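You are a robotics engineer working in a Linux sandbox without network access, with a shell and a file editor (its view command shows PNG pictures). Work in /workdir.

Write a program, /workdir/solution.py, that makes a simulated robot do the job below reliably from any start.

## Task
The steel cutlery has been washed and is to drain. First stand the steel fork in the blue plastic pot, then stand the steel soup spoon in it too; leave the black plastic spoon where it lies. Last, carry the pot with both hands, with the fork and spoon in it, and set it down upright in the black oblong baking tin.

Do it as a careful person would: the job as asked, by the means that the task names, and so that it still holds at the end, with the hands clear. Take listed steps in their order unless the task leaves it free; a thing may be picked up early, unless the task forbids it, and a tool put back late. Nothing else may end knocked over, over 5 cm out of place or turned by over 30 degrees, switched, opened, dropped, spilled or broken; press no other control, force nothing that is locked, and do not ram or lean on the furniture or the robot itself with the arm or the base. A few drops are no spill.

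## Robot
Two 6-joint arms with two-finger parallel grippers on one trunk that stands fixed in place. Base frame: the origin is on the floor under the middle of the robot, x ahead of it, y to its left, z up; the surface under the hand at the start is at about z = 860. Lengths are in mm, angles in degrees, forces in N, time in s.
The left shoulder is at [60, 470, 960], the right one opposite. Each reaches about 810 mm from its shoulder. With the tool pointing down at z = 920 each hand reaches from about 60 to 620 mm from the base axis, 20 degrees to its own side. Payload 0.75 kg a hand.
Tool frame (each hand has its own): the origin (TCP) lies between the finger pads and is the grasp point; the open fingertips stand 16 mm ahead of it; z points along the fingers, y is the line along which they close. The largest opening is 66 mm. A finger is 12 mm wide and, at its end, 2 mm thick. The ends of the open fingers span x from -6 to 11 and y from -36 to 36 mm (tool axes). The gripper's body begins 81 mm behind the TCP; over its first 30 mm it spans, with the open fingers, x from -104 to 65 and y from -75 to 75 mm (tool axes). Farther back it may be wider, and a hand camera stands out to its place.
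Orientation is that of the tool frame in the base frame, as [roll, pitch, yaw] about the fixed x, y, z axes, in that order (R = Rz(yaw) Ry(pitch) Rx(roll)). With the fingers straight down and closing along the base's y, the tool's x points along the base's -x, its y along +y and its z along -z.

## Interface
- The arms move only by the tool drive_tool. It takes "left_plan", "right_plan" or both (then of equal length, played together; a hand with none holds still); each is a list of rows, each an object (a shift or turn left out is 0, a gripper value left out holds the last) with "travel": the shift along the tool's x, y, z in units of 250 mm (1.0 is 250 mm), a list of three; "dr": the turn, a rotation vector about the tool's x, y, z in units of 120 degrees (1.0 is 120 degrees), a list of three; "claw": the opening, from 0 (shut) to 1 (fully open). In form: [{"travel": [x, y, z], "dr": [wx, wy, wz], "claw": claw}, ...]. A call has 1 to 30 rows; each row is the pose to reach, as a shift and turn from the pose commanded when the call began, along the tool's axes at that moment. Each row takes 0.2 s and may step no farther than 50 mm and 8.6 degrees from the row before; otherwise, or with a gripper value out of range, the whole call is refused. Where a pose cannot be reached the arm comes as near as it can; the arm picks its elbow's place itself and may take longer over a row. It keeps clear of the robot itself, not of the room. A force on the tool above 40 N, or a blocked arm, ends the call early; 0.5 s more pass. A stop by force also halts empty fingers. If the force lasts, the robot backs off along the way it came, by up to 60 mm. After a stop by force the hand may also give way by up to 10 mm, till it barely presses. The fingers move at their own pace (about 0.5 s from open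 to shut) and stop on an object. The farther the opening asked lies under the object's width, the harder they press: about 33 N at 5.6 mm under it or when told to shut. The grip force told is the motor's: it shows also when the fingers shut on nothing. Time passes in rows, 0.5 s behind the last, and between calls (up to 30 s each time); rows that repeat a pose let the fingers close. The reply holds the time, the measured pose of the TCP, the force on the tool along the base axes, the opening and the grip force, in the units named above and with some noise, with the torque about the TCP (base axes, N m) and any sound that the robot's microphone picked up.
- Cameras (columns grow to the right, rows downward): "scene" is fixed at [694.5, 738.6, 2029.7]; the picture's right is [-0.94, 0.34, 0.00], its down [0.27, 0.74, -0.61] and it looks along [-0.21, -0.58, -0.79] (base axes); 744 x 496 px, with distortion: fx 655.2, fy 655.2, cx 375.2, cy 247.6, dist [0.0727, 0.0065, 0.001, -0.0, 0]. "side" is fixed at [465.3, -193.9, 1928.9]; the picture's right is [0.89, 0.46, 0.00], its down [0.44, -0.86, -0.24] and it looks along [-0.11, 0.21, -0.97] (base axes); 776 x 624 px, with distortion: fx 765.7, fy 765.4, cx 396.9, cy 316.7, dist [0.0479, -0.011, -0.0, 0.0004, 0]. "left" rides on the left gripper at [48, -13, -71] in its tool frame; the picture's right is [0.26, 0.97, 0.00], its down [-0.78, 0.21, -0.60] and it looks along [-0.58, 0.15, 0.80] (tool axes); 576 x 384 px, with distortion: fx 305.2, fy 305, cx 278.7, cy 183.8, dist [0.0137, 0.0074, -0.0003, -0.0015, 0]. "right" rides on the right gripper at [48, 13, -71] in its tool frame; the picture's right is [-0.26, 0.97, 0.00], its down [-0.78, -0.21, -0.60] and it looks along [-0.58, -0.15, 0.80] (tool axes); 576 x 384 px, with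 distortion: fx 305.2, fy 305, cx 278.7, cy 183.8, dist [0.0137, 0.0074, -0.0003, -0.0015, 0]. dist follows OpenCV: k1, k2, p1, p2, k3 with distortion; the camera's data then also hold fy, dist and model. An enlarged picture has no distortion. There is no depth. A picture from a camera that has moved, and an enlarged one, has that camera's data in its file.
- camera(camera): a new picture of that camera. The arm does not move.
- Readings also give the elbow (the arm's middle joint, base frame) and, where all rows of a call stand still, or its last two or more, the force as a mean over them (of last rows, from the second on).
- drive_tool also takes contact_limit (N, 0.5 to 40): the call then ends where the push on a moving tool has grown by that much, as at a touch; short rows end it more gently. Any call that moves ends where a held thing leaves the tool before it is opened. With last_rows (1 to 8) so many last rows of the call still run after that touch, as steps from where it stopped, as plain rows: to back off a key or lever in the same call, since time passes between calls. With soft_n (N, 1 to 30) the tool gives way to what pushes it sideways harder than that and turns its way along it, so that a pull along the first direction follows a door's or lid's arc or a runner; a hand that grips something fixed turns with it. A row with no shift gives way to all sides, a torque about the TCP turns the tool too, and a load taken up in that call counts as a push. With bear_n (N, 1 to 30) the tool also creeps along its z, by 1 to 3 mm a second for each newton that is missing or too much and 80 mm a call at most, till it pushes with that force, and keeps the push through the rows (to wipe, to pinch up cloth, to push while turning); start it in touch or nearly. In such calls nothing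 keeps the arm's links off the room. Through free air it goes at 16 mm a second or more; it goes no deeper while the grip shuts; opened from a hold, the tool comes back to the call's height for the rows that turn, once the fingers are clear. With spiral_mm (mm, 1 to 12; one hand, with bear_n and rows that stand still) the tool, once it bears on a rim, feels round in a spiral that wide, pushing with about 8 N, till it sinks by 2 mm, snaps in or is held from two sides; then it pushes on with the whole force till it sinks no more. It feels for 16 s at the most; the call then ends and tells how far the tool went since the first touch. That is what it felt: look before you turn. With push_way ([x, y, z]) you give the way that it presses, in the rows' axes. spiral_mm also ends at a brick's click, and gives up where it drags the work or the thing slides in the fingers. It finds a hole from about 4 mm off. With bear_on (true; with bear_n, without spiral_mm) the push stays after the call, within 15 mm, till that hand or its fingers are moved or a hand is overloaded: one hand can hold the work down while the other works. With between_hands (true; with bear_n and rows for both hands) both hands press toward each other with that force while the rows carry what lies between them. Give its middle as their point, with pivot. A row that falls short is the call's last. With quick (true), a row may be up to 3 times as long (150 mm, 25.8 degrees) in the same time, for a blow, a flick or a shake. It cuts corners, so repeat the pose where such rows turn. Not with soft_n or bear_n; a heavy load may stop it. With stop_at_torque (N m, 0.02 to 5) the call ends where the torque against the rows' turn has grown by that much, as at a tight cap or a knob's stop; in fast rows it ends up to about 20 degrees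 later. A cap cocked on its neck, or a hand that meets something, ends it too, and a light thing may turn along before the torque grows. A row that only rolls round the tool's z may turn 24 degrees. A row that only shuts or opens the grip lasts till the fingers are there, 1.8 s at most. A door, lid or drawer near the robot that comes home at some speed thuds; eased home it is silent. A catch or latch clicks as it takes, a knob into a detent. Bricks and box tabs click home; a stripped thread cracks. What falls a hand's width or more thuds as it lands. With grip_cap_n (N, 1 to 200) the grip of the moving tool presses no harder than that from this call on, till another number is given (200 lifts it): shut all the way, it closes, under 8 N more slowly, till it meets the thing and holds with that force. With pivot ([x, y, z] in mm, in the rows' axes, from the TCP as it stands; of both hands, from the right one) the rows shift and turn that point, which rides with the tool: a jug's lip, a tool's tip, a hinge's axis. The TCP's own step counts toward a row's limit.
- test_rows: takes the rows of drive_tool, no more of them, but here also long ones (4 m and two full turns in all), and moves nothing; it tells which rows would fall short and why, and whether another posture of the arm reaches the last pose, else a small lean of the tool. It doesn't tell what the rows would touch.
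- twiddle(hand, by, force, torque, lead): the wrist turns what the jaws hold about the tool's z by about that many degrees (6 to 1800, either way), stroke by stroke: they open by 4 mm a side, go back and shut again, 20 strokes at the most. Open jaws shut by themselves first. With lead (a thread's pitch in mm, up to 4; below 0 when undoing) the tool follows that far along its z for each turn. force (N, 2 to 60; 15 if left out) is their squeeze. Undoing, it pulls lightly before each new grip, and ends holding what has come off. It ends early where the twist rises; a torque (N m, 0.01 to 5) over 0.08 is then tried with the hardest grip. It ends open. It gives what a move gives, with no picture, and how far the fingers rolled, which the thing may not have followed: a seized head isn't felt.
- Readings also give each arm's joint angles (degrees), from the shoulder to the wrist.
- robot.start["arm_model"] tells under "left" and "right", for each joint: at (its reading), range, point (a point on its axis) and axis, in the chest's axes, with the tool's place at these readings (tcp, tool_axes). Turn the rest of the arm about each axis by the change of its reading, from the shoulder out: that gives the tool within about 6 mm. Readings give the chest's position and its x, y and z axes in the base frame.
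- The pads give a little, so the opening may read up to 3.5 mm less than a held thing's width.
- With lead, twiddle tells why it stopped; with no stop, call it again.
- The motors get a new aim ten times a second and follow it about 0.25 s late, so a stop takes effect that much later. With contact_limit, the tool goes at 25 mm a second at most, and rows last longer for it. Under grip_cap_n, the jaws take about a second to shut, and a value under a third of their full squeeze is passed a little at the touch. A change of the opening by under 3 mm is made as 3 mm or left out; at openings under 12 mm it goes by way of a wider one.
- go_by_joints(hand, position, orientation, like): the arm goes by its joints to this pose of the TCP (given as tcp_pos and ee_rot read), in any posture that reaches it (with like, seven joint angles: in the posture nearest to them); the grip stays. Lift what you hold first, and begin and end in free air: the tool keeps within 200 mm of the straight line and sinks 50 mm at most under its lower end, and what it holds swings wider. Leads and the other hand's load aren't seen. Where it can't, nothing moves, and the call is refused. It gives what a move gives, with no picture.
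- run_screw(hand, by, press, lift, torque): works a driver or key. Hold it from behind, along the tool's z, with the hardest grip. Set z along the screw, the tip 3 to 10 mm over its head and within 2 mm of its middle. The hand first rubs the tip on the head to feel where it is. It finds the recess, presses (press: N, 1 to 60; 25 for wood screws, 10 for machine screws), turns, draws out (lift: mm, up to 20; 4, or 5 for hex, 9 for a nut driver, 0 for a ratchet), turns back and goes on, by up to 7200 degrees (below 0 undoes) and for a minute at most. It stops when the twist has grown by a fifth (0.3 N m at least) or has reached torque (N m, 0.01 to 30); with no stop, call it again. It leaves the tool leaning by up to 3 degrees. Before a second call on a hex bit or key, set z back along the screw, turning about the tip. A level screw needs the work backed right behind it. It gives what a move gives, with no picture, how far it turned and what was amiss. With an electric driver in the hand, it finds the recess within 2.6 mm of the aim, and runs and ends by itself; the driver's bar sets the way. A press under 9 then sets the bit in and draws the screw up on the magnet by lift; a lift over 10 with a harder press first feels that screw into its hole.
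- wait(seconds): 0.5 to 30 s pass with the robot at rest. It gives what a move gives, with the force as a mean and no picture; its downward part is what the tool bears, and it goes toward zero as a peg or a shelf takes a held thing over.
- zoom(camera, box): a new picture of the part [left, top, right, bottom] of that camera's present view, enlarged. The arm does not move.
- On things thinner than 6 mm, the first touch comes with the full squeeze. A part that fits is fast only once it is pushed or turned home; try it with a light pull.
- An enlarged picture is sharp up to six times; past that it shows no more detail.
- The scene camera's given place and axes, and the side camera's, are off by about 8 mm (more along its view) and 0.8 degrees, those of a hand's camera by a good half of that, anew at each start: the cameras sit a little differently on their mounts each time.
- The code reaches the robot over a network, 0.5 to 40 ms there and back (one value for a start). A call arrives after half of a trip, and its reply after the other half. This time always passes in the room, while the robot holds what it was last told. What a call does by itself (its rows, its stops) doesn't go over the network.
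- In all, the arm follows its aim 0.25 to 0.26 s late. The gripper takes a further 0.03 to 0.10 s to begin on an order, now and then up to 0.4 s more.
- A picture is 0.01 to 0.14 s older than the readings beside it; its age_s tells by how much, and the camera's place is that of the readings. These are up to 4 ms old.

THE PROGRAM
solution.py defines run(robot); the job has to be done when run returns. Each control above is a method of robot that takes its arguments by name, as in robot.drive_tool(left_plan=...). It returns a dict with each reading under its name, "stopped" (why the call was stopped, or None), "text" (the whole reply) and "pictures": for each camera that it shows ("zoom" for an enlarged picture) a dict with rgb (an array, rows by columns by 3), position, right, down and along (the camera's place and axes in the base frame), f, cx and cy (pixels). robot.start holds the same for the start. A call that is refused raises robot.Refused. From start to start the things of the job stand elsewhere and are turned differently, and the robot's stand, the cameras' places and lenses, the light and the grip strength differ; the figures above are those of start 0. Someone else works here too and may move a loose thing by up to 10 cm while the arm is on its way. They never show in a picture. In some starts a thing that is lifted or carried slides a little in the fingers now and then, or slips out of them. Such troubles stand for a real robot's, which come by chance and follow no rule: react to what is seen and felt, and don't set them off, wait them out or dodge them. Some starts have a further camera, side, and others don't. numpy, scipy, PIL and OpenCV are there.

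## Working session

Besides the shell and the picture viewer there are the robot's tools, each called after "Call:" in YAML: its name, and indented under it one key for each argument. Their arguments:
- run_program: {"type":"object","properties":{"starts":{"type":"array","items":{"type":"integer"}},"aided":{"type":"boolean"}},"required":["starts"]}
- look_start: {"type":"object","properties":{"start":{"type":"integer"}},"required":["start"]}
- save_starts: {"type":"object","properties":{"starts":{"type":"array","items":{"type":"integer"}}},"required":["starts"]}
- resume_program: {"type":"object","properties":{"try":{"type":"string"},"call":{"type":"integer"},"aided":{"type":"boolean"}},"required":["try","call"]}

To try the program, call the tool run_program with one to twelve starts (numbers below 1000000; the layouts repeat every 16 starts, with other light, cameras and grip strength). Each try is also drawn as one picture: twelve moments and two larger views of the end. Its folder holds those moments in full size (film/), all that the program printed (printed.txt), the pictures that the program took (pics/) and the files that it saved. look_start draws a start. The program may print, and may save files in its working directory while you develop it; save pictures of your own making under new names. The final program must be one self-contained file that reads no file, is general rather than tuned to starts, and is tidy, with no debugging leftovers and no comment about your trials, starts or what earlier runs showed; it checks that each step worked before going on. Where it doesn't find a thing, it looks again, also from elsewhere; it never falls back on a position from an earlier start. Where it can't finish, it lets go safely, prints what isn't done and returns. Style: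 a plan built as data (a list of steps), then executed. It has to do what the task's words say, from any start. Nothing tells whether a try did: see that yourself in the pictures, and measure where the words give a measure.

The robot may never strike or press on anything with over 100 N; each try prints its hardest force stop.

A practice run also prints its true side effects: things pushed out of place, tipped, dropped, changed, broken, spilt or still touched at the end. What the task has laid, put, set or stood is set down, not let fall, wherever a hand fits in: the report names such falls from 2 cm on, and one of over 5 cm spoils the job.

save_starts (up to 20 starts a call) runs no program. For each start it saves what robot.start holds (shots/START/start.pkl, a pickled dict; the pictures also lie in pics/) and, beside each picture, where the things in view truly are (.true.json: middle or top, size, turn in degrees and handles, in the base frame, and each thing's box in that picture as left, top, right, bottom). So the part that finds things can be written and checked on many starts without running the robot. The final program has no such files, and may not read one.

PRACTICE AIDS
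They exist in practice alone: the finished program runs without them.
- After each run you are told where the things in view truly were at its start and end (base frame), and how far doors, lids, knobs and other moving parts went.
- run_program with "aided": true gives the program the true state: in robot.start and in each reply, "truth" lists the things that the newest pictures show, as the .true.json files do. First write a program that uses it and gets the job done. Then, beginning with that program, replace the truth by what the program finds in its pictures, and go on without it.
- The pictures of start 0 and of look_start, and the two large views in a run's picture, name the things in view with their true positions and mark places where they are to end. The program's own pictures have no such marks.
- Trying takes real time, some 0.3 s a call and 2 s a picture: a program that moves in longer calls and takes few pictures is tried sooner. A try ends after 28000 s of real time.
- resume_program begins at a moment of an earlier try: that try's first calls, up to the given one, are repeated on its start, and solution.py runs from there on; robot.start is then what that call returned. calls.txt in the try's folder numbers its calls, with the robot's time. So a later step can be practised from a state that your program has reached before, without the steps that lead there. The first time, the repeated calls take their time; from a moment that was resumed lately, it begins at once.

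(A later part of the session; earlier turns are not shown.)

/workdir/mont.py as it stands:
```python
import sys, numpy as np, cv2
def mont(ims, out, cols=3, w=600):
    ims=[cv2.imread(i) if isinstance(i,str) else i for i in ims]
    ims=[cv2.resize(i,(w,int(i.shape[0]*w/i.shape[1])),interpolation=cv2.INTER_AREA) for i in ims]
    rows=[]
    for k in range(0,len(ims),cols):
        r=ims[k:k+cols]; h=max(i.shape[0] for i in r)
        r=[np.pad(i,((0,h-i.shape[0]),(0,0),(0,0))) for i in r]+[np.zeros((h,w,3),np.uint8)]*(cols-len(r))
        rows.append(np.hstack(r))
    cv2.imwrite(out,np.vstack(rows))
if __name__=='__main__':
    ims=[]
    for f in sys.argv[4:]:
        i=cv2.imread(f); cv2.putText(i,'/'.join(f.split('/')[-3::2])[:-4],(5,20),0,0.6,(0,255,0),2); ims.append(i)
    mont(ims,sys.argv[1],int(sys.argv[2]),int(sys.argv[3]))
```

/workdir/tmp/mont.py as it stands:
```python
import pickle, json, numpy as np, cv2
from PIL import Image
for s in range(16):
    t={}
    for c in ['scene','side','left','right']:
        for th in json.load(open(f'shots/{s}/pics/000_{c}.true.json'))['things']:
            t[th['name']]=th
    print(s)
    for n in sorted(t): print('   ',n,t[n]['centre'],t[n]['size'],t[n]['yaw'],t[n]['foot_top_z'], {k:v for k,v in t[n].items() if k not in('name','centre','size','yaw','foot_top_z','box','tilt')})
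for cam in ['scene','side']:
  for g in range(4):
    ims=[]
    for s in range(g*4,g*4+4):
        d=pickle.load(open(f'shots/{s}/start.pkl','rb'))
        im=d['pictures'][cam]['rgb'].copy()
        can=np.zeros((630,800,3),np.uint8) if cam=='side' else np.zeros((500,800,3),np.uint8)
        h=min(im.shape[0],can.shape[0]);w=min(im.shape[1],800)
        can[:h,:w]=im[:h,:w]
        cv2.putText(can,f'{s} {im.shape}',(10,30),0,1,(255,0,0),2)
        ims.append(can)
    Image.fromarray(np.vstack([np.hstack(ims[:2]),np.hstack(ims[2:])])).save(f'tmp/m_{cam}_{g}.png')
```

View /workdir/runs/009_start0/film.png

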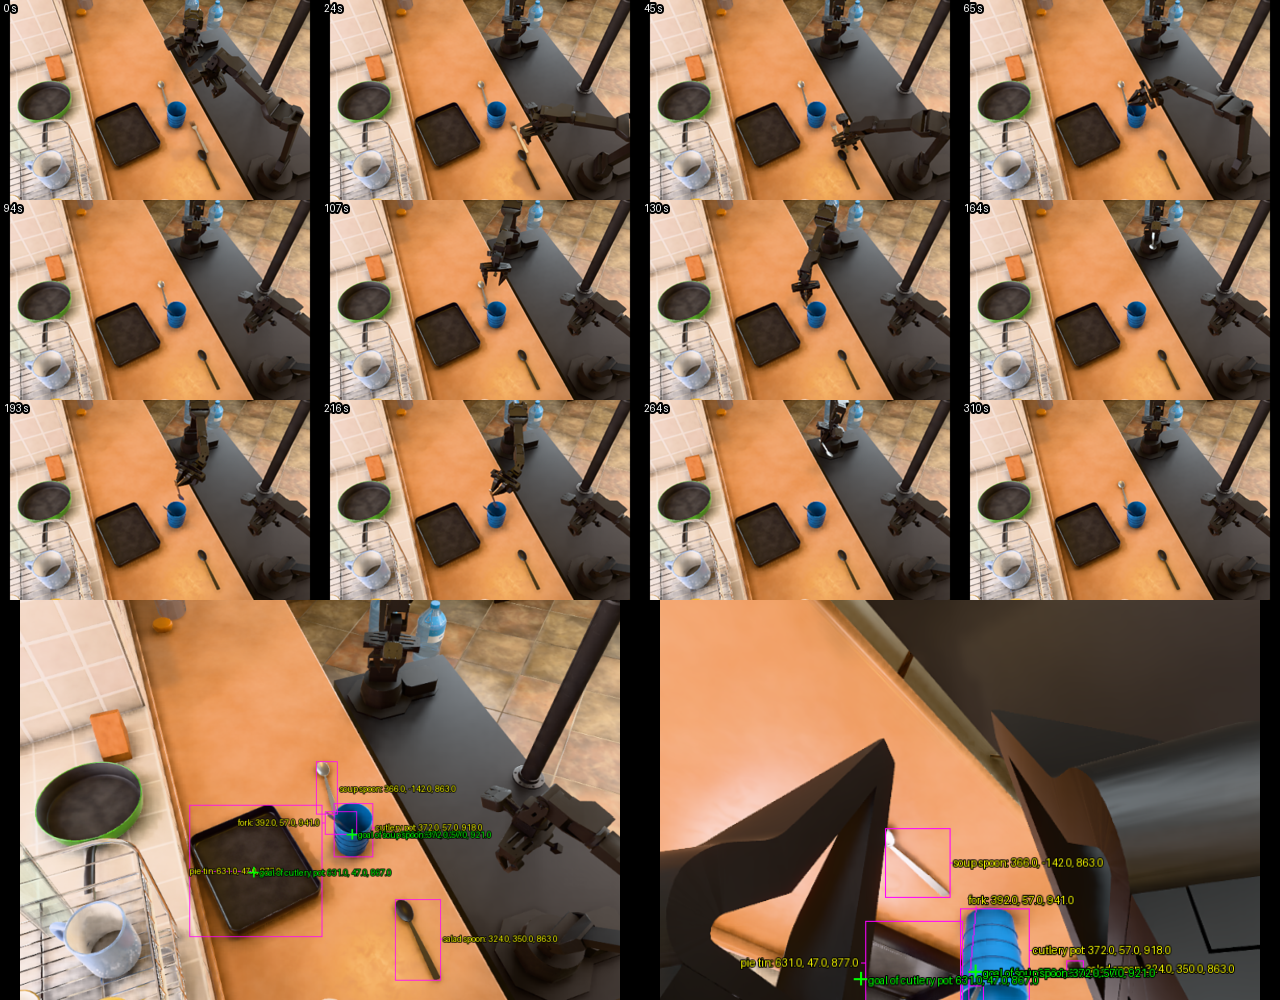

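```bash
cd /workdir && ls runs/009_start0 runs/009_start0/pics | head -80; sed -n 1,175p runs/009_start0/trace.txt | cut -c1-230 | grep -v "lower_to_touch\|hover" | sed -n 20,140p
```

```text
runs/009_start0:
calls.txt
film
film.png
pics
printed.txt
solution.py
trace.txt

runs/009_start0/pics:
000_left.json
000_left.png
000_right.json
000_right.png
000_scene.json
000_scene.png
000_side.json
000_side.png
008_scene.json
008_scene.png
009_side.json
009_side.png
010_zoom.json
010_zoom.png
012_left.json
012_left.png
013_scene.json
013_scene.png
014_side.json
014_side.png
018_left.json
018_left.png
019_scene.json
019_scene.png
020_side.json
020_side.png
022_left.json
022_left.png
045_left.json
045_left.png
049_left.json
049_left.png
051_left.json
051_left.png
073_left.json
073_left.png
076_left.json
076_left.png
078_left.json
078_left.png
084_scene.json
084_scene.png
085_side.json
085_side.png
086_zoom.json
086_zoom.png
087_zoom.json
087_zoom.png
088_zoom.json
088_zoom.png
089_zoom.json
089_zoom.png
090_zoom.json
090_zoom.png
091_zoom.json
091_zoom.png
092_scene.json
092_scene.png
093_side.json
093_side.png
094_zoom.json
094_zoom.png
098_right.json
098_right.png
099_scene.json
099_scene.png
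100_side.json
100_side.png
102_right.json
102_right.png
[15] t=28.5 move<settle<home_in l n=3 p=[292.1 290.4 928.8] d=[-0.3  0.4 -1.6] dR=[ 0.1  0.  -0.1] F=[-3.4, 1.2, -7.7] gap=36.1 g=0.2
   [16] best_of home_in 1.00/0.97 0.91/0.38 1.00/0.25 1.00/0.90 0.92/0.24 1.00/0.26 1.00/0.97 0.87/0.45 1.00/0.25 [] -> <[293.3 279.8 871.2] h-90 t0.6>
[19] t=31.1 move<settle<home_in l n=7 p=[294.1 239.1 902.1] d=[0.5 1.6 1.1] dR=[ 0.1 -0.4 -0.1] F=[-8.6, 9.6, 1.5] gap=36.1 g=0.1
   [20] best_of home_in 0.88/0.97 0.80/0.44 0.92/0.22 0.88/0.97 0.77/0.41 0.91/0.23 0.89/0.97 0.81/0.42 0.93/0.22 [] -> <[293.  280.7 870. ] h-90 t0.2>
[21] t=33.2 move<pick_up l n=5 p=[293.6 237.  889.9] d=[0.7 0.2 0.7] dR=[-0.1 -0.1  0.1] F=[1.6, 0.1, 6.8] gap=26.9 g=0.0
[37] t=49.4 grip<pick_up l n=7 p=[292.1 236.6 877.9] d=[-0.8 -0.2 -0.5] dR=[ 0.   0.  -0.2] F=[-3.8, 3.8, 4.6] gap=11.7 g=32.8
[38] t=51.5 move<pick_up l n=8 p=[291.5 238.1 946.4] d=[-1.4  1.3 -2. ] dR=[ 0.1 -0.1 -0.4] F=[1.2, -2.2, -10.1] gap=11.7 g=33.2
      TRUTH [39] fork ([292.0, 181.0, 931.0], -90.0, 1) [926.0, 937.0]
   [39] best_of look_at_load 0.64/0.86 0.64/0.82 0.63/0.85 [] -> <[291.  274.7 936.9] h-89 t1.8>
== stand the fork in the pot
[40] t=53.6 move<rise<stand_in_pot l n=7 p=[ 293.2  237.9 1059.2] d=[ 0.3  1.1 -0.8] dR=[ 0.1 -0.1 -0.3] F=[1.6, -1.4, -9.7] gap=11.7 g=33.2
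[41] t=58.9 travel<stand_in_pot l n=24 p=[ 354.7   73.7 1171.8] d=[-0.5  0.8  0.7] dR=[-0.4  0.4 -0.1] F=[-2.7, 9.6, -2.6] gap=11.7 g=32.8
      TRUTH [42] fork ([350.0, 72.0, 1114.0], 178.0, 71) [1023.0, 1205.0]
   [42] best_of look_at_load 0.57/0.83 0.52/0.94 0.54/0.81 [] -> <[ 378.    74.2 1206.9] h-178 t72.8>
   [42] best_of pot_near 0.16/1.00 0.15/1.00 0.14/1.00 [] -> <[370.9  56.4 859.5] h-0 t1.7>
[43] t=60.9 move<settle<stand_in_pot l n=6 p=[ 400.7   58.5 1142.4] d=[-1.1  0.7 -1.1] dR=[-0.1  0.6  0.1] F=[-8.3, 16.3, -6.5] gap=11.7 g=33.7
      TRUTH [44] fork ([397.0, 57.0, 1084.0], 176.0, 72) [993.0, 1176.0]
   [44] best_of look_at_load 0.54/0.86 0.53/0.84 0.57/0.74 [] -> <[ 424.4   58.2 1177.6] h180 t73.3>
   [44] best_of pot_near 0.36/1.00 0.36/1.00 0.36/1.00 [] -> <[373.   57.7 864.2] h0 t0.2>
[45] t=62.3 move<stand_in_pot l n=3 p=[ 400.1   57.1 1137. ] d=[-0.9 -1.  -2.4] dR=[ 0.2  0.2 -0. ] F=[6.5, -20.1, 4.9] gap=11.7 g=33.1
[46] t=65.2 move<stand_in_pot l n=12 p=[ 403.    57.3 1040.3] d=[ 0.  -0.8 -1.1] dR=[-0.2  0.3  0.2] F=[-0.4, -1.6, 5.9] gap=11.7 g=33.2
      TRUTH [63] fork ([401.0, 58.0, 953.0], 176.0, 72) [862.0, 1045.0]
[64] t=83.1 grip<stand_in_pot l n=7 p=[ 403.9   59.2 1011.5] d=[0.9 1.1 2.1] dR=[-0.2 -0.1  0.2] F=[-0.8, 2.7, -1.6] gap=35.9 g=0.0
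      TRUTH [65] fork ([392.0, 57.0, 941.0], 174.0, 57) [859.0, 1023.0]
[66] t=85.6 move<stand_in_pot l n=8 p=[ 363.5   58.6 1051.1] d=[ 0.5  0.5 -3.3] dR=[-0.1  0.2  0.3] F=[2.4, -3.8, -8.3] gap=65.8 g=0.1
[68] t=87.0 move<rise<park l n=3 p=[ 362.7   58.6 1056.4] d=[-0.3  0.5 -3.6] dR=[0.1 0.2 0.2] F=[1.4, -0.5, -9.2] gap=65.8 g=0.0
[69] t=93.6 travel<park<survey l n=30 p=[ 133.7  322.4 1075.6] d=[13.7 -7.6  0.6] dR=[ 0.8 -2.5 -3.1] F=[3.7, -9.7, 6.8] gap=65.8 g=0.1
[70] t=95.1 travel<park<survey l n=5 p=[ 121.   329.4 1075.5] d=[ 1.  -0.6  0.5] dR=[-0.   0.  -0.2] F=[3.7, -9.5, 6.3] gap=65.8 g=0.0
   [73] best_of sight 1.00/1.00 [] -> <[368.1  48.3 859.9] h-0 t0.0>
   [73] best_of find_tin 1.00/0.79 1.00/0.40 1.00/0.41 [] -> <[628.3  38.1 859.4] h99 t1.7>
   [74] recognise  ['fork'] -> None
   [75] recognise  ['fork'] -> None
   [76] recognise  ['fork'] -> None
   [77] recognise  ['fork'] -> None
   [77] survey  [] -> {pot: <[368.1  48.3 859.9] h-0 t0.0>, tin: <[628.3  38.1 859.4] h99 t1.7>}
== pick up the spoon
   [81] best_of sight 1.00/1.00 [] -> <[368.1  48.2 859.9] h-0 t0.0>
   [81] best_of find_tin 1.00/0.80 1.00/0.40 1.00/0.41 [] -> <[628.3  38.1 859.4] h99 t1.7>
   [82] recognise  ['spoon'] -> <[372.8 -58.6 858.8] h-97 t1.8>
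   [82] survey  [] -> {pot: <[368.1  48.2 859.9] h-0 t0.0>, tin: <[628.3  38.1 859.4] h99 t1.7>, spoon: <[372.8 -58.6 858.8] h-97 t1.8>}
   [82] choose_grasp  [] -> Grasp(right s49 a0)
[83] t=105.0 travel<home_in<pick_up r n=30 p=[ 330.1  -82.8 1042.6] d=[-17.3 -13.6  11.3] dR=[-2.2 -1.3  9.7] F=[-10.9, -14.0, -6.4] gap=66.0 g=0.0
[84] t=106.7 travel<home_in<pick_up r n=6 p=[ 347.   -69.6 1032.6] d=[-0.4 -0.4  1.3] dR=[ 0.3 -0.2  0.2] F=[-8.4, -11.1, -2.2] gap=66.0 g=0.0
   [85] recognise  ['spoon'] -> <[373.1 -49.9 865.8] h-95 t0.8>
   [85] choose_grasp  [] -> Grasp(right s42 a-10)
[88] t=110.0 move<settle<home_in r n=10 p=[370.6 -62.  922.2] d=[-1.5  0.1 -0.4] dR=[-0.  -0.2 -0.2] F=[-12.1, -14.4, -0.7] gap=36.1 g=0.0
   [89] best_of home_in 1.00/1.00 1.00/0.39 1.00/1.00 1.00/1.00 1.00/0.38 1.00/1.00 1.00/1.00 1.00/0.38 1.00/1.00 [] -> <[378.3 -49.9 871.7] h-95 t1.6>
[92] t=112.2 move<settle<home_in r n=5 p=[374.3 -98.1 900.1] d=[ 0.4 -0.5 -0.3] dR=[-0.1  0.3  0. ] F=[13.9, 16.5, -1.6] gap=36.1 g=0.0
   [93] best_of home_in 0.98/1.00 0.97/0.34 0.95/0.99 0.97/1.00 0.97/0.34 0.97/1.00 0.98/1.00 0.97/0.34 0.97/1.00 [] -> <[378.1 -50.8 870.2] h-96 t2.2>
[94] t=114.3 move<pick_up r n=5 p=[374.2 -98.4 890.2] d=[ 1.2 -0.5  0.6] dR=[ 0.2 -0.1  0.1] F=[-1.5, -3.4, 3.6] gap=26.9 g=0.1
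[110] t=130.5 grip<pick_up r n=7 p=[373.3 -97.8 878.4] d=[0.3 0.1 0.5] dR=[ 0.2 -0.   0. ] F=[-0.7, -0.1, 6.1] gap=11.5 g=33.3
[111] t=132.6 move<pick_up r n=8 p=[373.9 -99.4 946. ] d=[ 0.9 -1.5 -1.9] dR=[-0.4  0.1  0. ] F=[-1.5, 0.2, -10.8] gap=11.5 g=33.1
      TRUTH [112] soup spoon ([368.0, -145.0, 931.0], -97.0, 2) [924.0, 938.0]
   [112] best_of look_at_load 0.46/1.00 0.47/0.99 0.49/0.92 [] -> <[378.9 -53.1 936.1] h-96 t2.9>
== stand the spoon in the pot
[113] t=134.7 move<rise<stand_in_pot r n=7 p=[ 373.2 -100.4 1060.2] d=[ 0.2 -2.5  0.2] dR=[-0.1  0.   0.1] F=[-15.7, -16.1, -10.6] gap=11.5 g=33.1
[114] t=141.2 travel<stand_in_pot r n=30 p=[ 423.1  -88.  1066.3] d=[  48.4 -113.4  -91.7] dR=[-140.5  -41.2   91.6] F=[13.4, 20.2, 5.5] gap=11.5 g=33.4
[115] t=147.7 travel<stand_in_pot r n=30 p=[ 383.9   16.7 1150. ] d=[ 9.2 -8.7 -8. ] dR=[ 8.4  6.7 -4.2] F=[5.6, 16.8, -0.1] gap=11.5 g=33.0
[116] t=150.1 travel<stand_in_pot r n=9 p=[ 374.2   26.5 1154.5] d=[-0.5  1.1 -3.5] dR=[-0.2  0.2  0.4] F=[7.5, 20.2, 2.3] gap=11.5 g=32.8
      TRUTH [117] soup spoon ([363.0, 36.0, 1107.0], -151.0, 71) [1016.0, 1199.0]
   [117] best_of look_at_load 0.46/0.90 0.45/0.91 0.42/0.76 [] -> <[ 397.8   39.5 1195.2] h-150 t69.0>
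   [117] best_of pot_near 0.17/1.00 0.18/1.00 0.17/1.00 [] -> <[379.1  40.8 851.8] h0 t0.1>
[118] t=152.0 move<settle<stand_in_pot r n=6 p=[ 409.8   57.7 1122.9] d=[-0.7 -2.1 -3.3] dR=[-0.   0.4 -0. ] F=[-9.5, -17.9, -2.5] gap=11.5 g=33.0
[119] t=153.1 move<settle<stand_in_pot r n=3 p=[ 410.8   60.1 1127.1] d=[-0.3 -1.8 -2.4] dR=[ 0.2  0.4 -0.1] F=[-7.9, -18.0, -3.6] gap=11.5 g=33.0
      TRUTH [120] soup spoon ([399.0, 71.0, 1079.0], -153.0, 72) [987.0, 1171.0]
   [120] best_of look_at_load 0.49/0.85 0.44/0.90 0.46/0.90 [] -> <[ 436.4   74.2 1168. ] h-149 t67.6>
   [120] best_of pot_near 0.07/1.00 0.05/0.00 0.07/0.00 [] -> None
[121] t=159.8 travel<park<survey r n=30 p=[ 219.7 -262.5 1096.1] d=[99.7 67.5 21.1] dR=[ -2.7 -21.1  18.8] F=[6.1, 11.4, 6.8] gap=11.5 g=32.6
[122] t=163.2 travel<park<survey r n=14 p=[ 119.6 -331.3 1074.5] d=[-0.4 -1.3 -0.5] dR=[ 0.1  0.2 -0.3] F=[4.3, 8.2, 5.6] gap=11.5 g=32.4
      TRUTH [124] soup spoon ([146.0, -283.0, 1069.0], 64.0, 12) [1046.0, 1092.0]
   [125] best_of sight 1.00/1.00 [] -> <[368.1  48.3 859.9] h-0 t0.0>
   [125] best_of find_tin 1.00/0.80 1.00/0.40 1.00/0.41 [] -> <[628.4  38.1 859.5] h99 t1.7>
   [125] survey  [] -> {pot: <[368.1  48.3 859.9] h-0 t0.0>, tin: <[628.4  38.1 859.5] h99 t1.7>}
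Could not stand the spoon in the pot: the pot is not under the hand.
== stand the spoon in the pot
[126] t=170.7 travel<stand_in_pot r n=30 p=[ 364.8  -26.  1154. ] d=[ -1.9 -49.7  -2.1] dR=[12.6 10.9 -8. ] F=[-5.0, -17.5, -5.2] gap=11.5 g=33.1
[127] t=173.0 travel<stand_in_pot r n=9 p=[ 366.8   22.7 1156.9] d=[ 0.1 -1.   0.8] dR=[0.2 0.3 0.2] F=[-3.7, -13.7, -1.6] gap=11.5 g=32.4
      TRUTH [128] soup spoon ([358.0, 36.0, 1111.0], -174.0, 75) [1017.0, 1204.0]
   [128] best_of look_at_load 0.45/0.74 0.45/0.73 0.43/0.59 [] -> <[ 394.3   29.1 1200.6] h-167 t69.8>
   [128] best_of pot_near 0.12/1.00 0.12/1.00 0.12/1.00 [] -> None
[129] t=179.7 travel<park<survey r n=30 p=[ 164.7 -301.9 1084.8] d=[44.7 28.1  9.8] dR=[-2.2 -9.6  9.4] F=[3.5, 11.0, 7.2] gap=11.5 g=32.9
[130] t=182.1 travel<park<survey r n=9 p=[ 120.3 -329.3 1075. ] d=[0.3 0.7 0. ] dR=[ 0.   0.  -0.1] F=[5.7, 8.0, 4.8] gap=11.5 g=32.4
      TRUTH [132] soup spoon ([146.0, -280.0, 1069.0], 64.0, 12) [1046.0, 1093.0]
   [133] best_of sight 1.00/0.97 [] -> <[376.3  64.2 860. ] h0 t0.0>
   [133] best_of find_tin 1.00/1.00 1.00/0.41 1.00/0.43 [] -> <[635.1  55.  859.2] h99 t0.1>
   [133] survey  [] -> {pot: <[376.3  64.2 860. ] h0 t0.0>, tin: <[635.1  55.  859.2] h99 t0.1>}
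Could not stand the spoon in the pot: the pot is not under the hand.
== stand the spoon in the pot
[134] t=189.7 travel<stand_in_pot r n=30 p=[ 375.1  -60.4 1159. ] d=[  -6.  -100.1    4.4] dR=[ 24.5  23.4 -19.6] F=[-5.9, -14.8, -6.1] gap=11.5 g=32.9
[135] t=193.0 travel<stand_in_pot r n=14 p=[ 379.3   40.3 1154.3] d=[-1.8  0.6 -0.3] dR=[0.3 0.4 0.1] F=[-7.7, -16.9, -3.7] gap=11.5 g=33.4
      TRUTH [136] soup spoon ([369.0, 53.0, 1106.0], -156.0, 74) [1013.0, 1199.0]
   [136] best_of look_at_load 0.47/0.94 0.41/0.83 0.45/0.90 [] -> <[ 403.1   53.  1195.5] h-152 t71.2>
   [136] best_of pot_near 0.07/1.00 0.07/1.00 0.07/1.00 [] -> None
[137] t=199.7 travel<park<survey r n=30 p=[ 217.3 -269.  1089.8] d=[97.3 61.  14.8] dR=[ -3.4 -21.5  18.4] F=[5.6, 12.1, 6.3] gap=11.5 g=33.3
[138] t=203.1 travel<park<survey r n=14 p=[ 120.9 -329.4 1074.6] d=[ 0.9  0.6 -0.4] dR=[-0.2  0.1 -0.1] F=[2.9, 10.0, 6.9] gap=11.5 g=32.9
      TRUTH [140] soup spoon ([147.0, -281.0, 1069.0], 64.0, 12) [1046.0, 1092.0]
   [141] best_of sight 1.00/1.00 [] -> <[368.1  48.2 859.9] h-0 t0.0>
   [141] best_of find_tin 1.00/0.80 1.00/0.40 1.00/0.41 [] -> <[628.3  38.2 859.5] h99 t1.7>
   [141] survey  [] -> {pot: <[368.1  48.2 859.9] h-0 t0.0>, tin: <[628.3  38.2 859.5] h99 t1.7>}
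Could not stand the spoon in the pot: the pot is not under the hand.
== stand the spoon in the pot
[142] t=210.6 travel<stand_in_pot r n=30 p=[ 367.5  -66.2 1158. ] d=[ -5.3 -90.1   0.1] dR=[ 21.8  20.9 -18. ] F=[-4.8, -14.5, -6.0] gap=11.5 g=32.8
[143] t=213.7 travel<stand_in_pot r n=13 p=[ 371.3   23.7 1156.2] d=[-1.5 -0.2 -1.7] dR=[0.2 0.5 0.1] F=[-5.8, -15.5, -3.5] gap=11.5 g=32.9
      TRUTH [144] soup spoon ([360.0, 35.0, 1108.0], -155.0, 73) [1016.0, 1201.0]
   [144] best_of look_at_load 0.47/0.92 0.47/0.94 0.49/0.90 [] -> <[ 397.1   37.8 1196.5] h-151 t68.7>
   [144] best_of pot_near 0.15/1.00 0.16/1.00 0.15/1.00 [] -> <[379.   40.  851.9] h-0 t0.6>
[145] t=215.6 move<settle<stand_in_pot r n=6 p=[ 409.6   59.1 1125.5] d=[-0.   0.6 -0.9] dR=[-0.1  0.4  0.3] F=[-8.7, -18.3, -2.3] gap=11.5 g=32.8
      TRUTH [146] soup spoon ([399.0, 71.0, 1077.0], -153.0, 74) [984.0, 1169.0]
   [146] best_of look_at_load 0.48/0.84 0.44/0.87 0.46/0.92 [] -> <[ 435.2   74.3 1166.2] h-148 t68.4>
   [146] best_of pot_near 0.07/0.00 0.06/0.00 0.06/0.00 [] -> None
```

```bash
cd /workdir && ls runs/009_start0/pics/*.png | grep -v "scene\|side\|zoom" | xargs -n1 basename | tr '\n' ' '; P=runs/009_start0/pics; python3 mont.py tmp/a.png 3 576 $P/045_left.png $P/049_left.png $P/051_left.png $P/073_left.png $P/076_left.png $P/078_left.png $(ls $P/1[2-4]*_right.png | head -3)
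```

```text
000_left.png 000_right.png 012_left.png 018_left.png 022_left.png 045_left.png 049_left.png 051_left.png 073_left.png 076_left.png 078_left.png 098_right.png 102_right.png 106_right.png 128_right.png 135_right.png 138_right.png 148_right.png 158_right.png 167_right.png 170_right.png 178_right.png 187_right.png 
```

View /workdir/tmp/a.png

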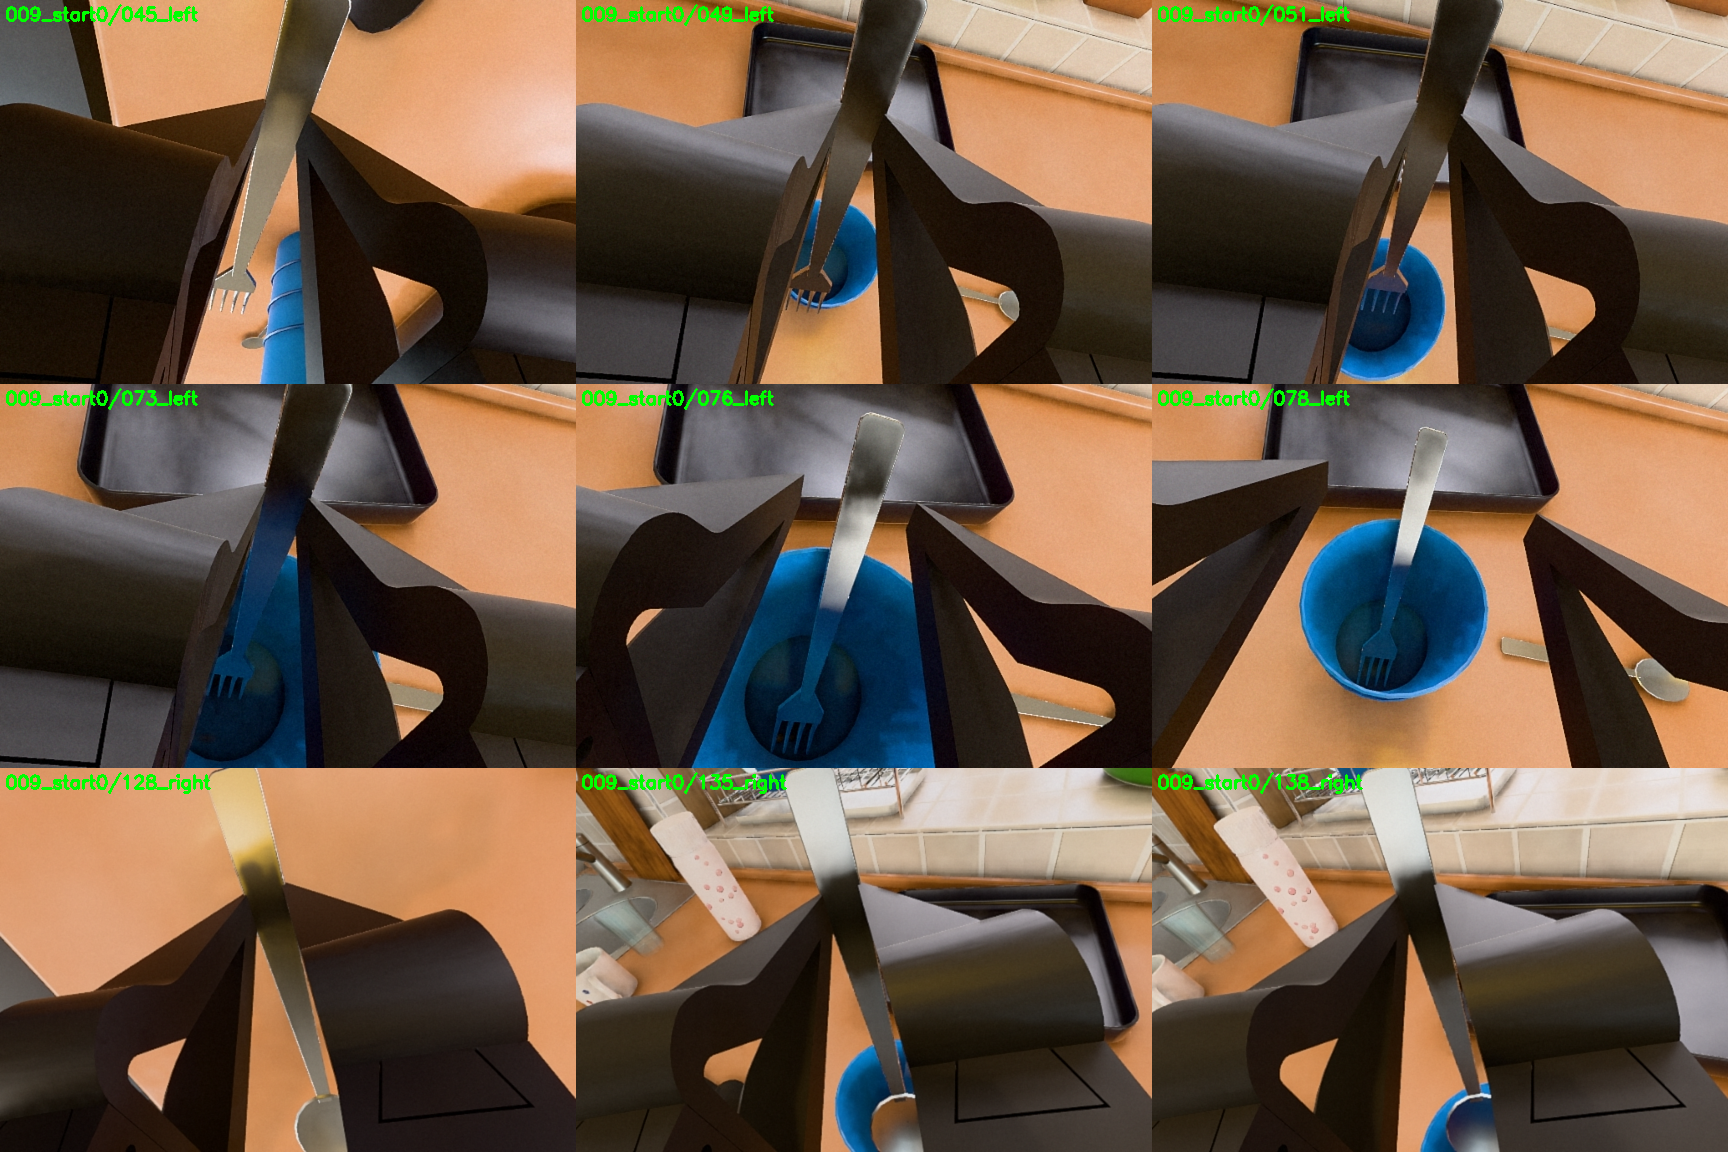

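```bash
cd /workdir && grep -n "pot_near\|choose_grasp\|look_at_load\|TRUTH" runs/009_start2/trace.txt | cut -c1-200 | head -30; P=runs/009_start0/pics; Q=runs/009_start2/pics; ls $Q/*left.png | xargs -n1 basename | tr '\n' ' '; python3 mont.py tmp/a.png 3 576 $P/090_zoom.png $P/091_zoom.png $(ls $Q/*_left.png | sed -n 5,8p)
```

```text
5:      TRUTH [6] fork ([279.0, 187.0, 863.0], -89.0, 1) [857.0, 868.0]
6:      TRUTH [6] cutlery pot ([376.0, 50.0, 918.0], -90.0, 0) [860.0, 975.0]
7:      TRUTH [6] soup spoon ([276.0, -53.0, 862.0], 15.0, 1) [856.0, 869.0]
8:      TRUTH [6] pie tin ([610.0, 13.0, 877.0], 0.0, 0) [860.0, 895.0]
9:      TRUTH [6] salad spoon ([346.0, 350.0, 863.0], -90.0, 1) [857.0, 868.0]
14:   [8] choose_grasp  [] -> Grasp(left s42 a10)
17:   [10] choose_grasp  [] -> Grasp(left s42 a10)
40:      TRUTH [37] fork ([275.0, 187.0, 932.0], -90.0, 1) [926.0, 938.0]
41:   [37] best_of look_at_load 0.32/1.00 0.30/0.95 0.30/0.82 [] -> <[278.2 285.1 936.3] h-92 t4.1>
45:      TRUTH [40] fork ([350.0, 75.0, 1099.0], -176.0, 68) [1009.0, 1188.0]
46:   [40] best_of look_at_load 0.45/0.71 0.42/0.73 0.42/0.59 [] -> <[ 379.7   70.  1199.5] h-178 t71.4>
47:   [40] best_of pot_near 0.11/1.00 0.10/1.00 0.10/1.00 [] -> None
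50:      TRUTH [44] fork ([131.0, 283.0, 1049.0], -66.0, 11) [1027.0, 1072.0]
58:      TRUTH [48] fork ([357.0, 77.0, 1100.0], -176.0, 72) [1008.0, 1191.0]
59:   [48] best_of look_at_load 0.45/0.87 0.45/0.85 0.41/0.61 [] -> <[ 378.9   70.1 1202. ] h-179 t75.7>
60:   [48] best_of pot_near 0.14/1.00 0.14/1.00 0.13/1.00 [] -> None
63:      TRUTH [52] fork ([129.0, 287.0, 1045.0], -67.0, 16) [1016.0, 1075.0]
71:      TRUTH [56] fork ([337.0, 78.0, 1099.0], -176.0, 73) [1007.0, 1191.0]
72:   [56] best_of look_at_load 0.47/0.80 0.45/0.81 0.40/0.62 [] -> <[ 356.2   72.3 1202.7] h-174 t78.5>
73:   [56] best_of pot_near 0.09/1.00 0.10/1.00 0.09/1.00 [] -> None
76:      TRUTH [60] fork ([127.0, 290.0, 1044.0], -66.0, 18) [1010.0, 1078.0]
84:      TRUTH [64] fork ([356.0, 76.0, 1101.0], -178.0, 70) [1010.0, 1192.0]
85:   [64] best_of look_at_load 0.40/0.94 0.35/0.89 0.41/0.72 [] -> <[ 380.5   70.4 1202.2] h179 t74.0>
86:   [64] best_of pot_near 0.08/1.00 0.08/1.00 0.07/1.00 [] -> None
89:      TRUTH [68] fork ([128.0, 290.0, 1044.0], -67.0, 18) [1010.0, 1077.0]
97:      TRUTH [72] fork ([335.0, 76.0, 1099.0], -177.0, 70) [1008.0, 1190.0]
98:   [72] best_of look_at_load 0.46/0.80 0.41/0.82 0.43/0.64 [] -> <[ 360.5   72.2 1208.5] h-168 t77.6>
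99:   [72] best_of pot_near 0.03/0.00 0.03/0.00 0.02/0.00 [] -> None
102:      TRUTH [76] fork ([127.0, 292.0, 1043.0], -66.0, 20) [1007.0, 1079.0]
110:      TRUTH [80] fork ([359.0, 77.0, 1100.0], 179.0, 73) [1008.0, 1193.0]
000_left.png 012_left.png 016_left.png 020_left.png 043_left.png 047_left.png 057_left.png 067_left.png 077_left.png 087_left.png 097_left.png 
```

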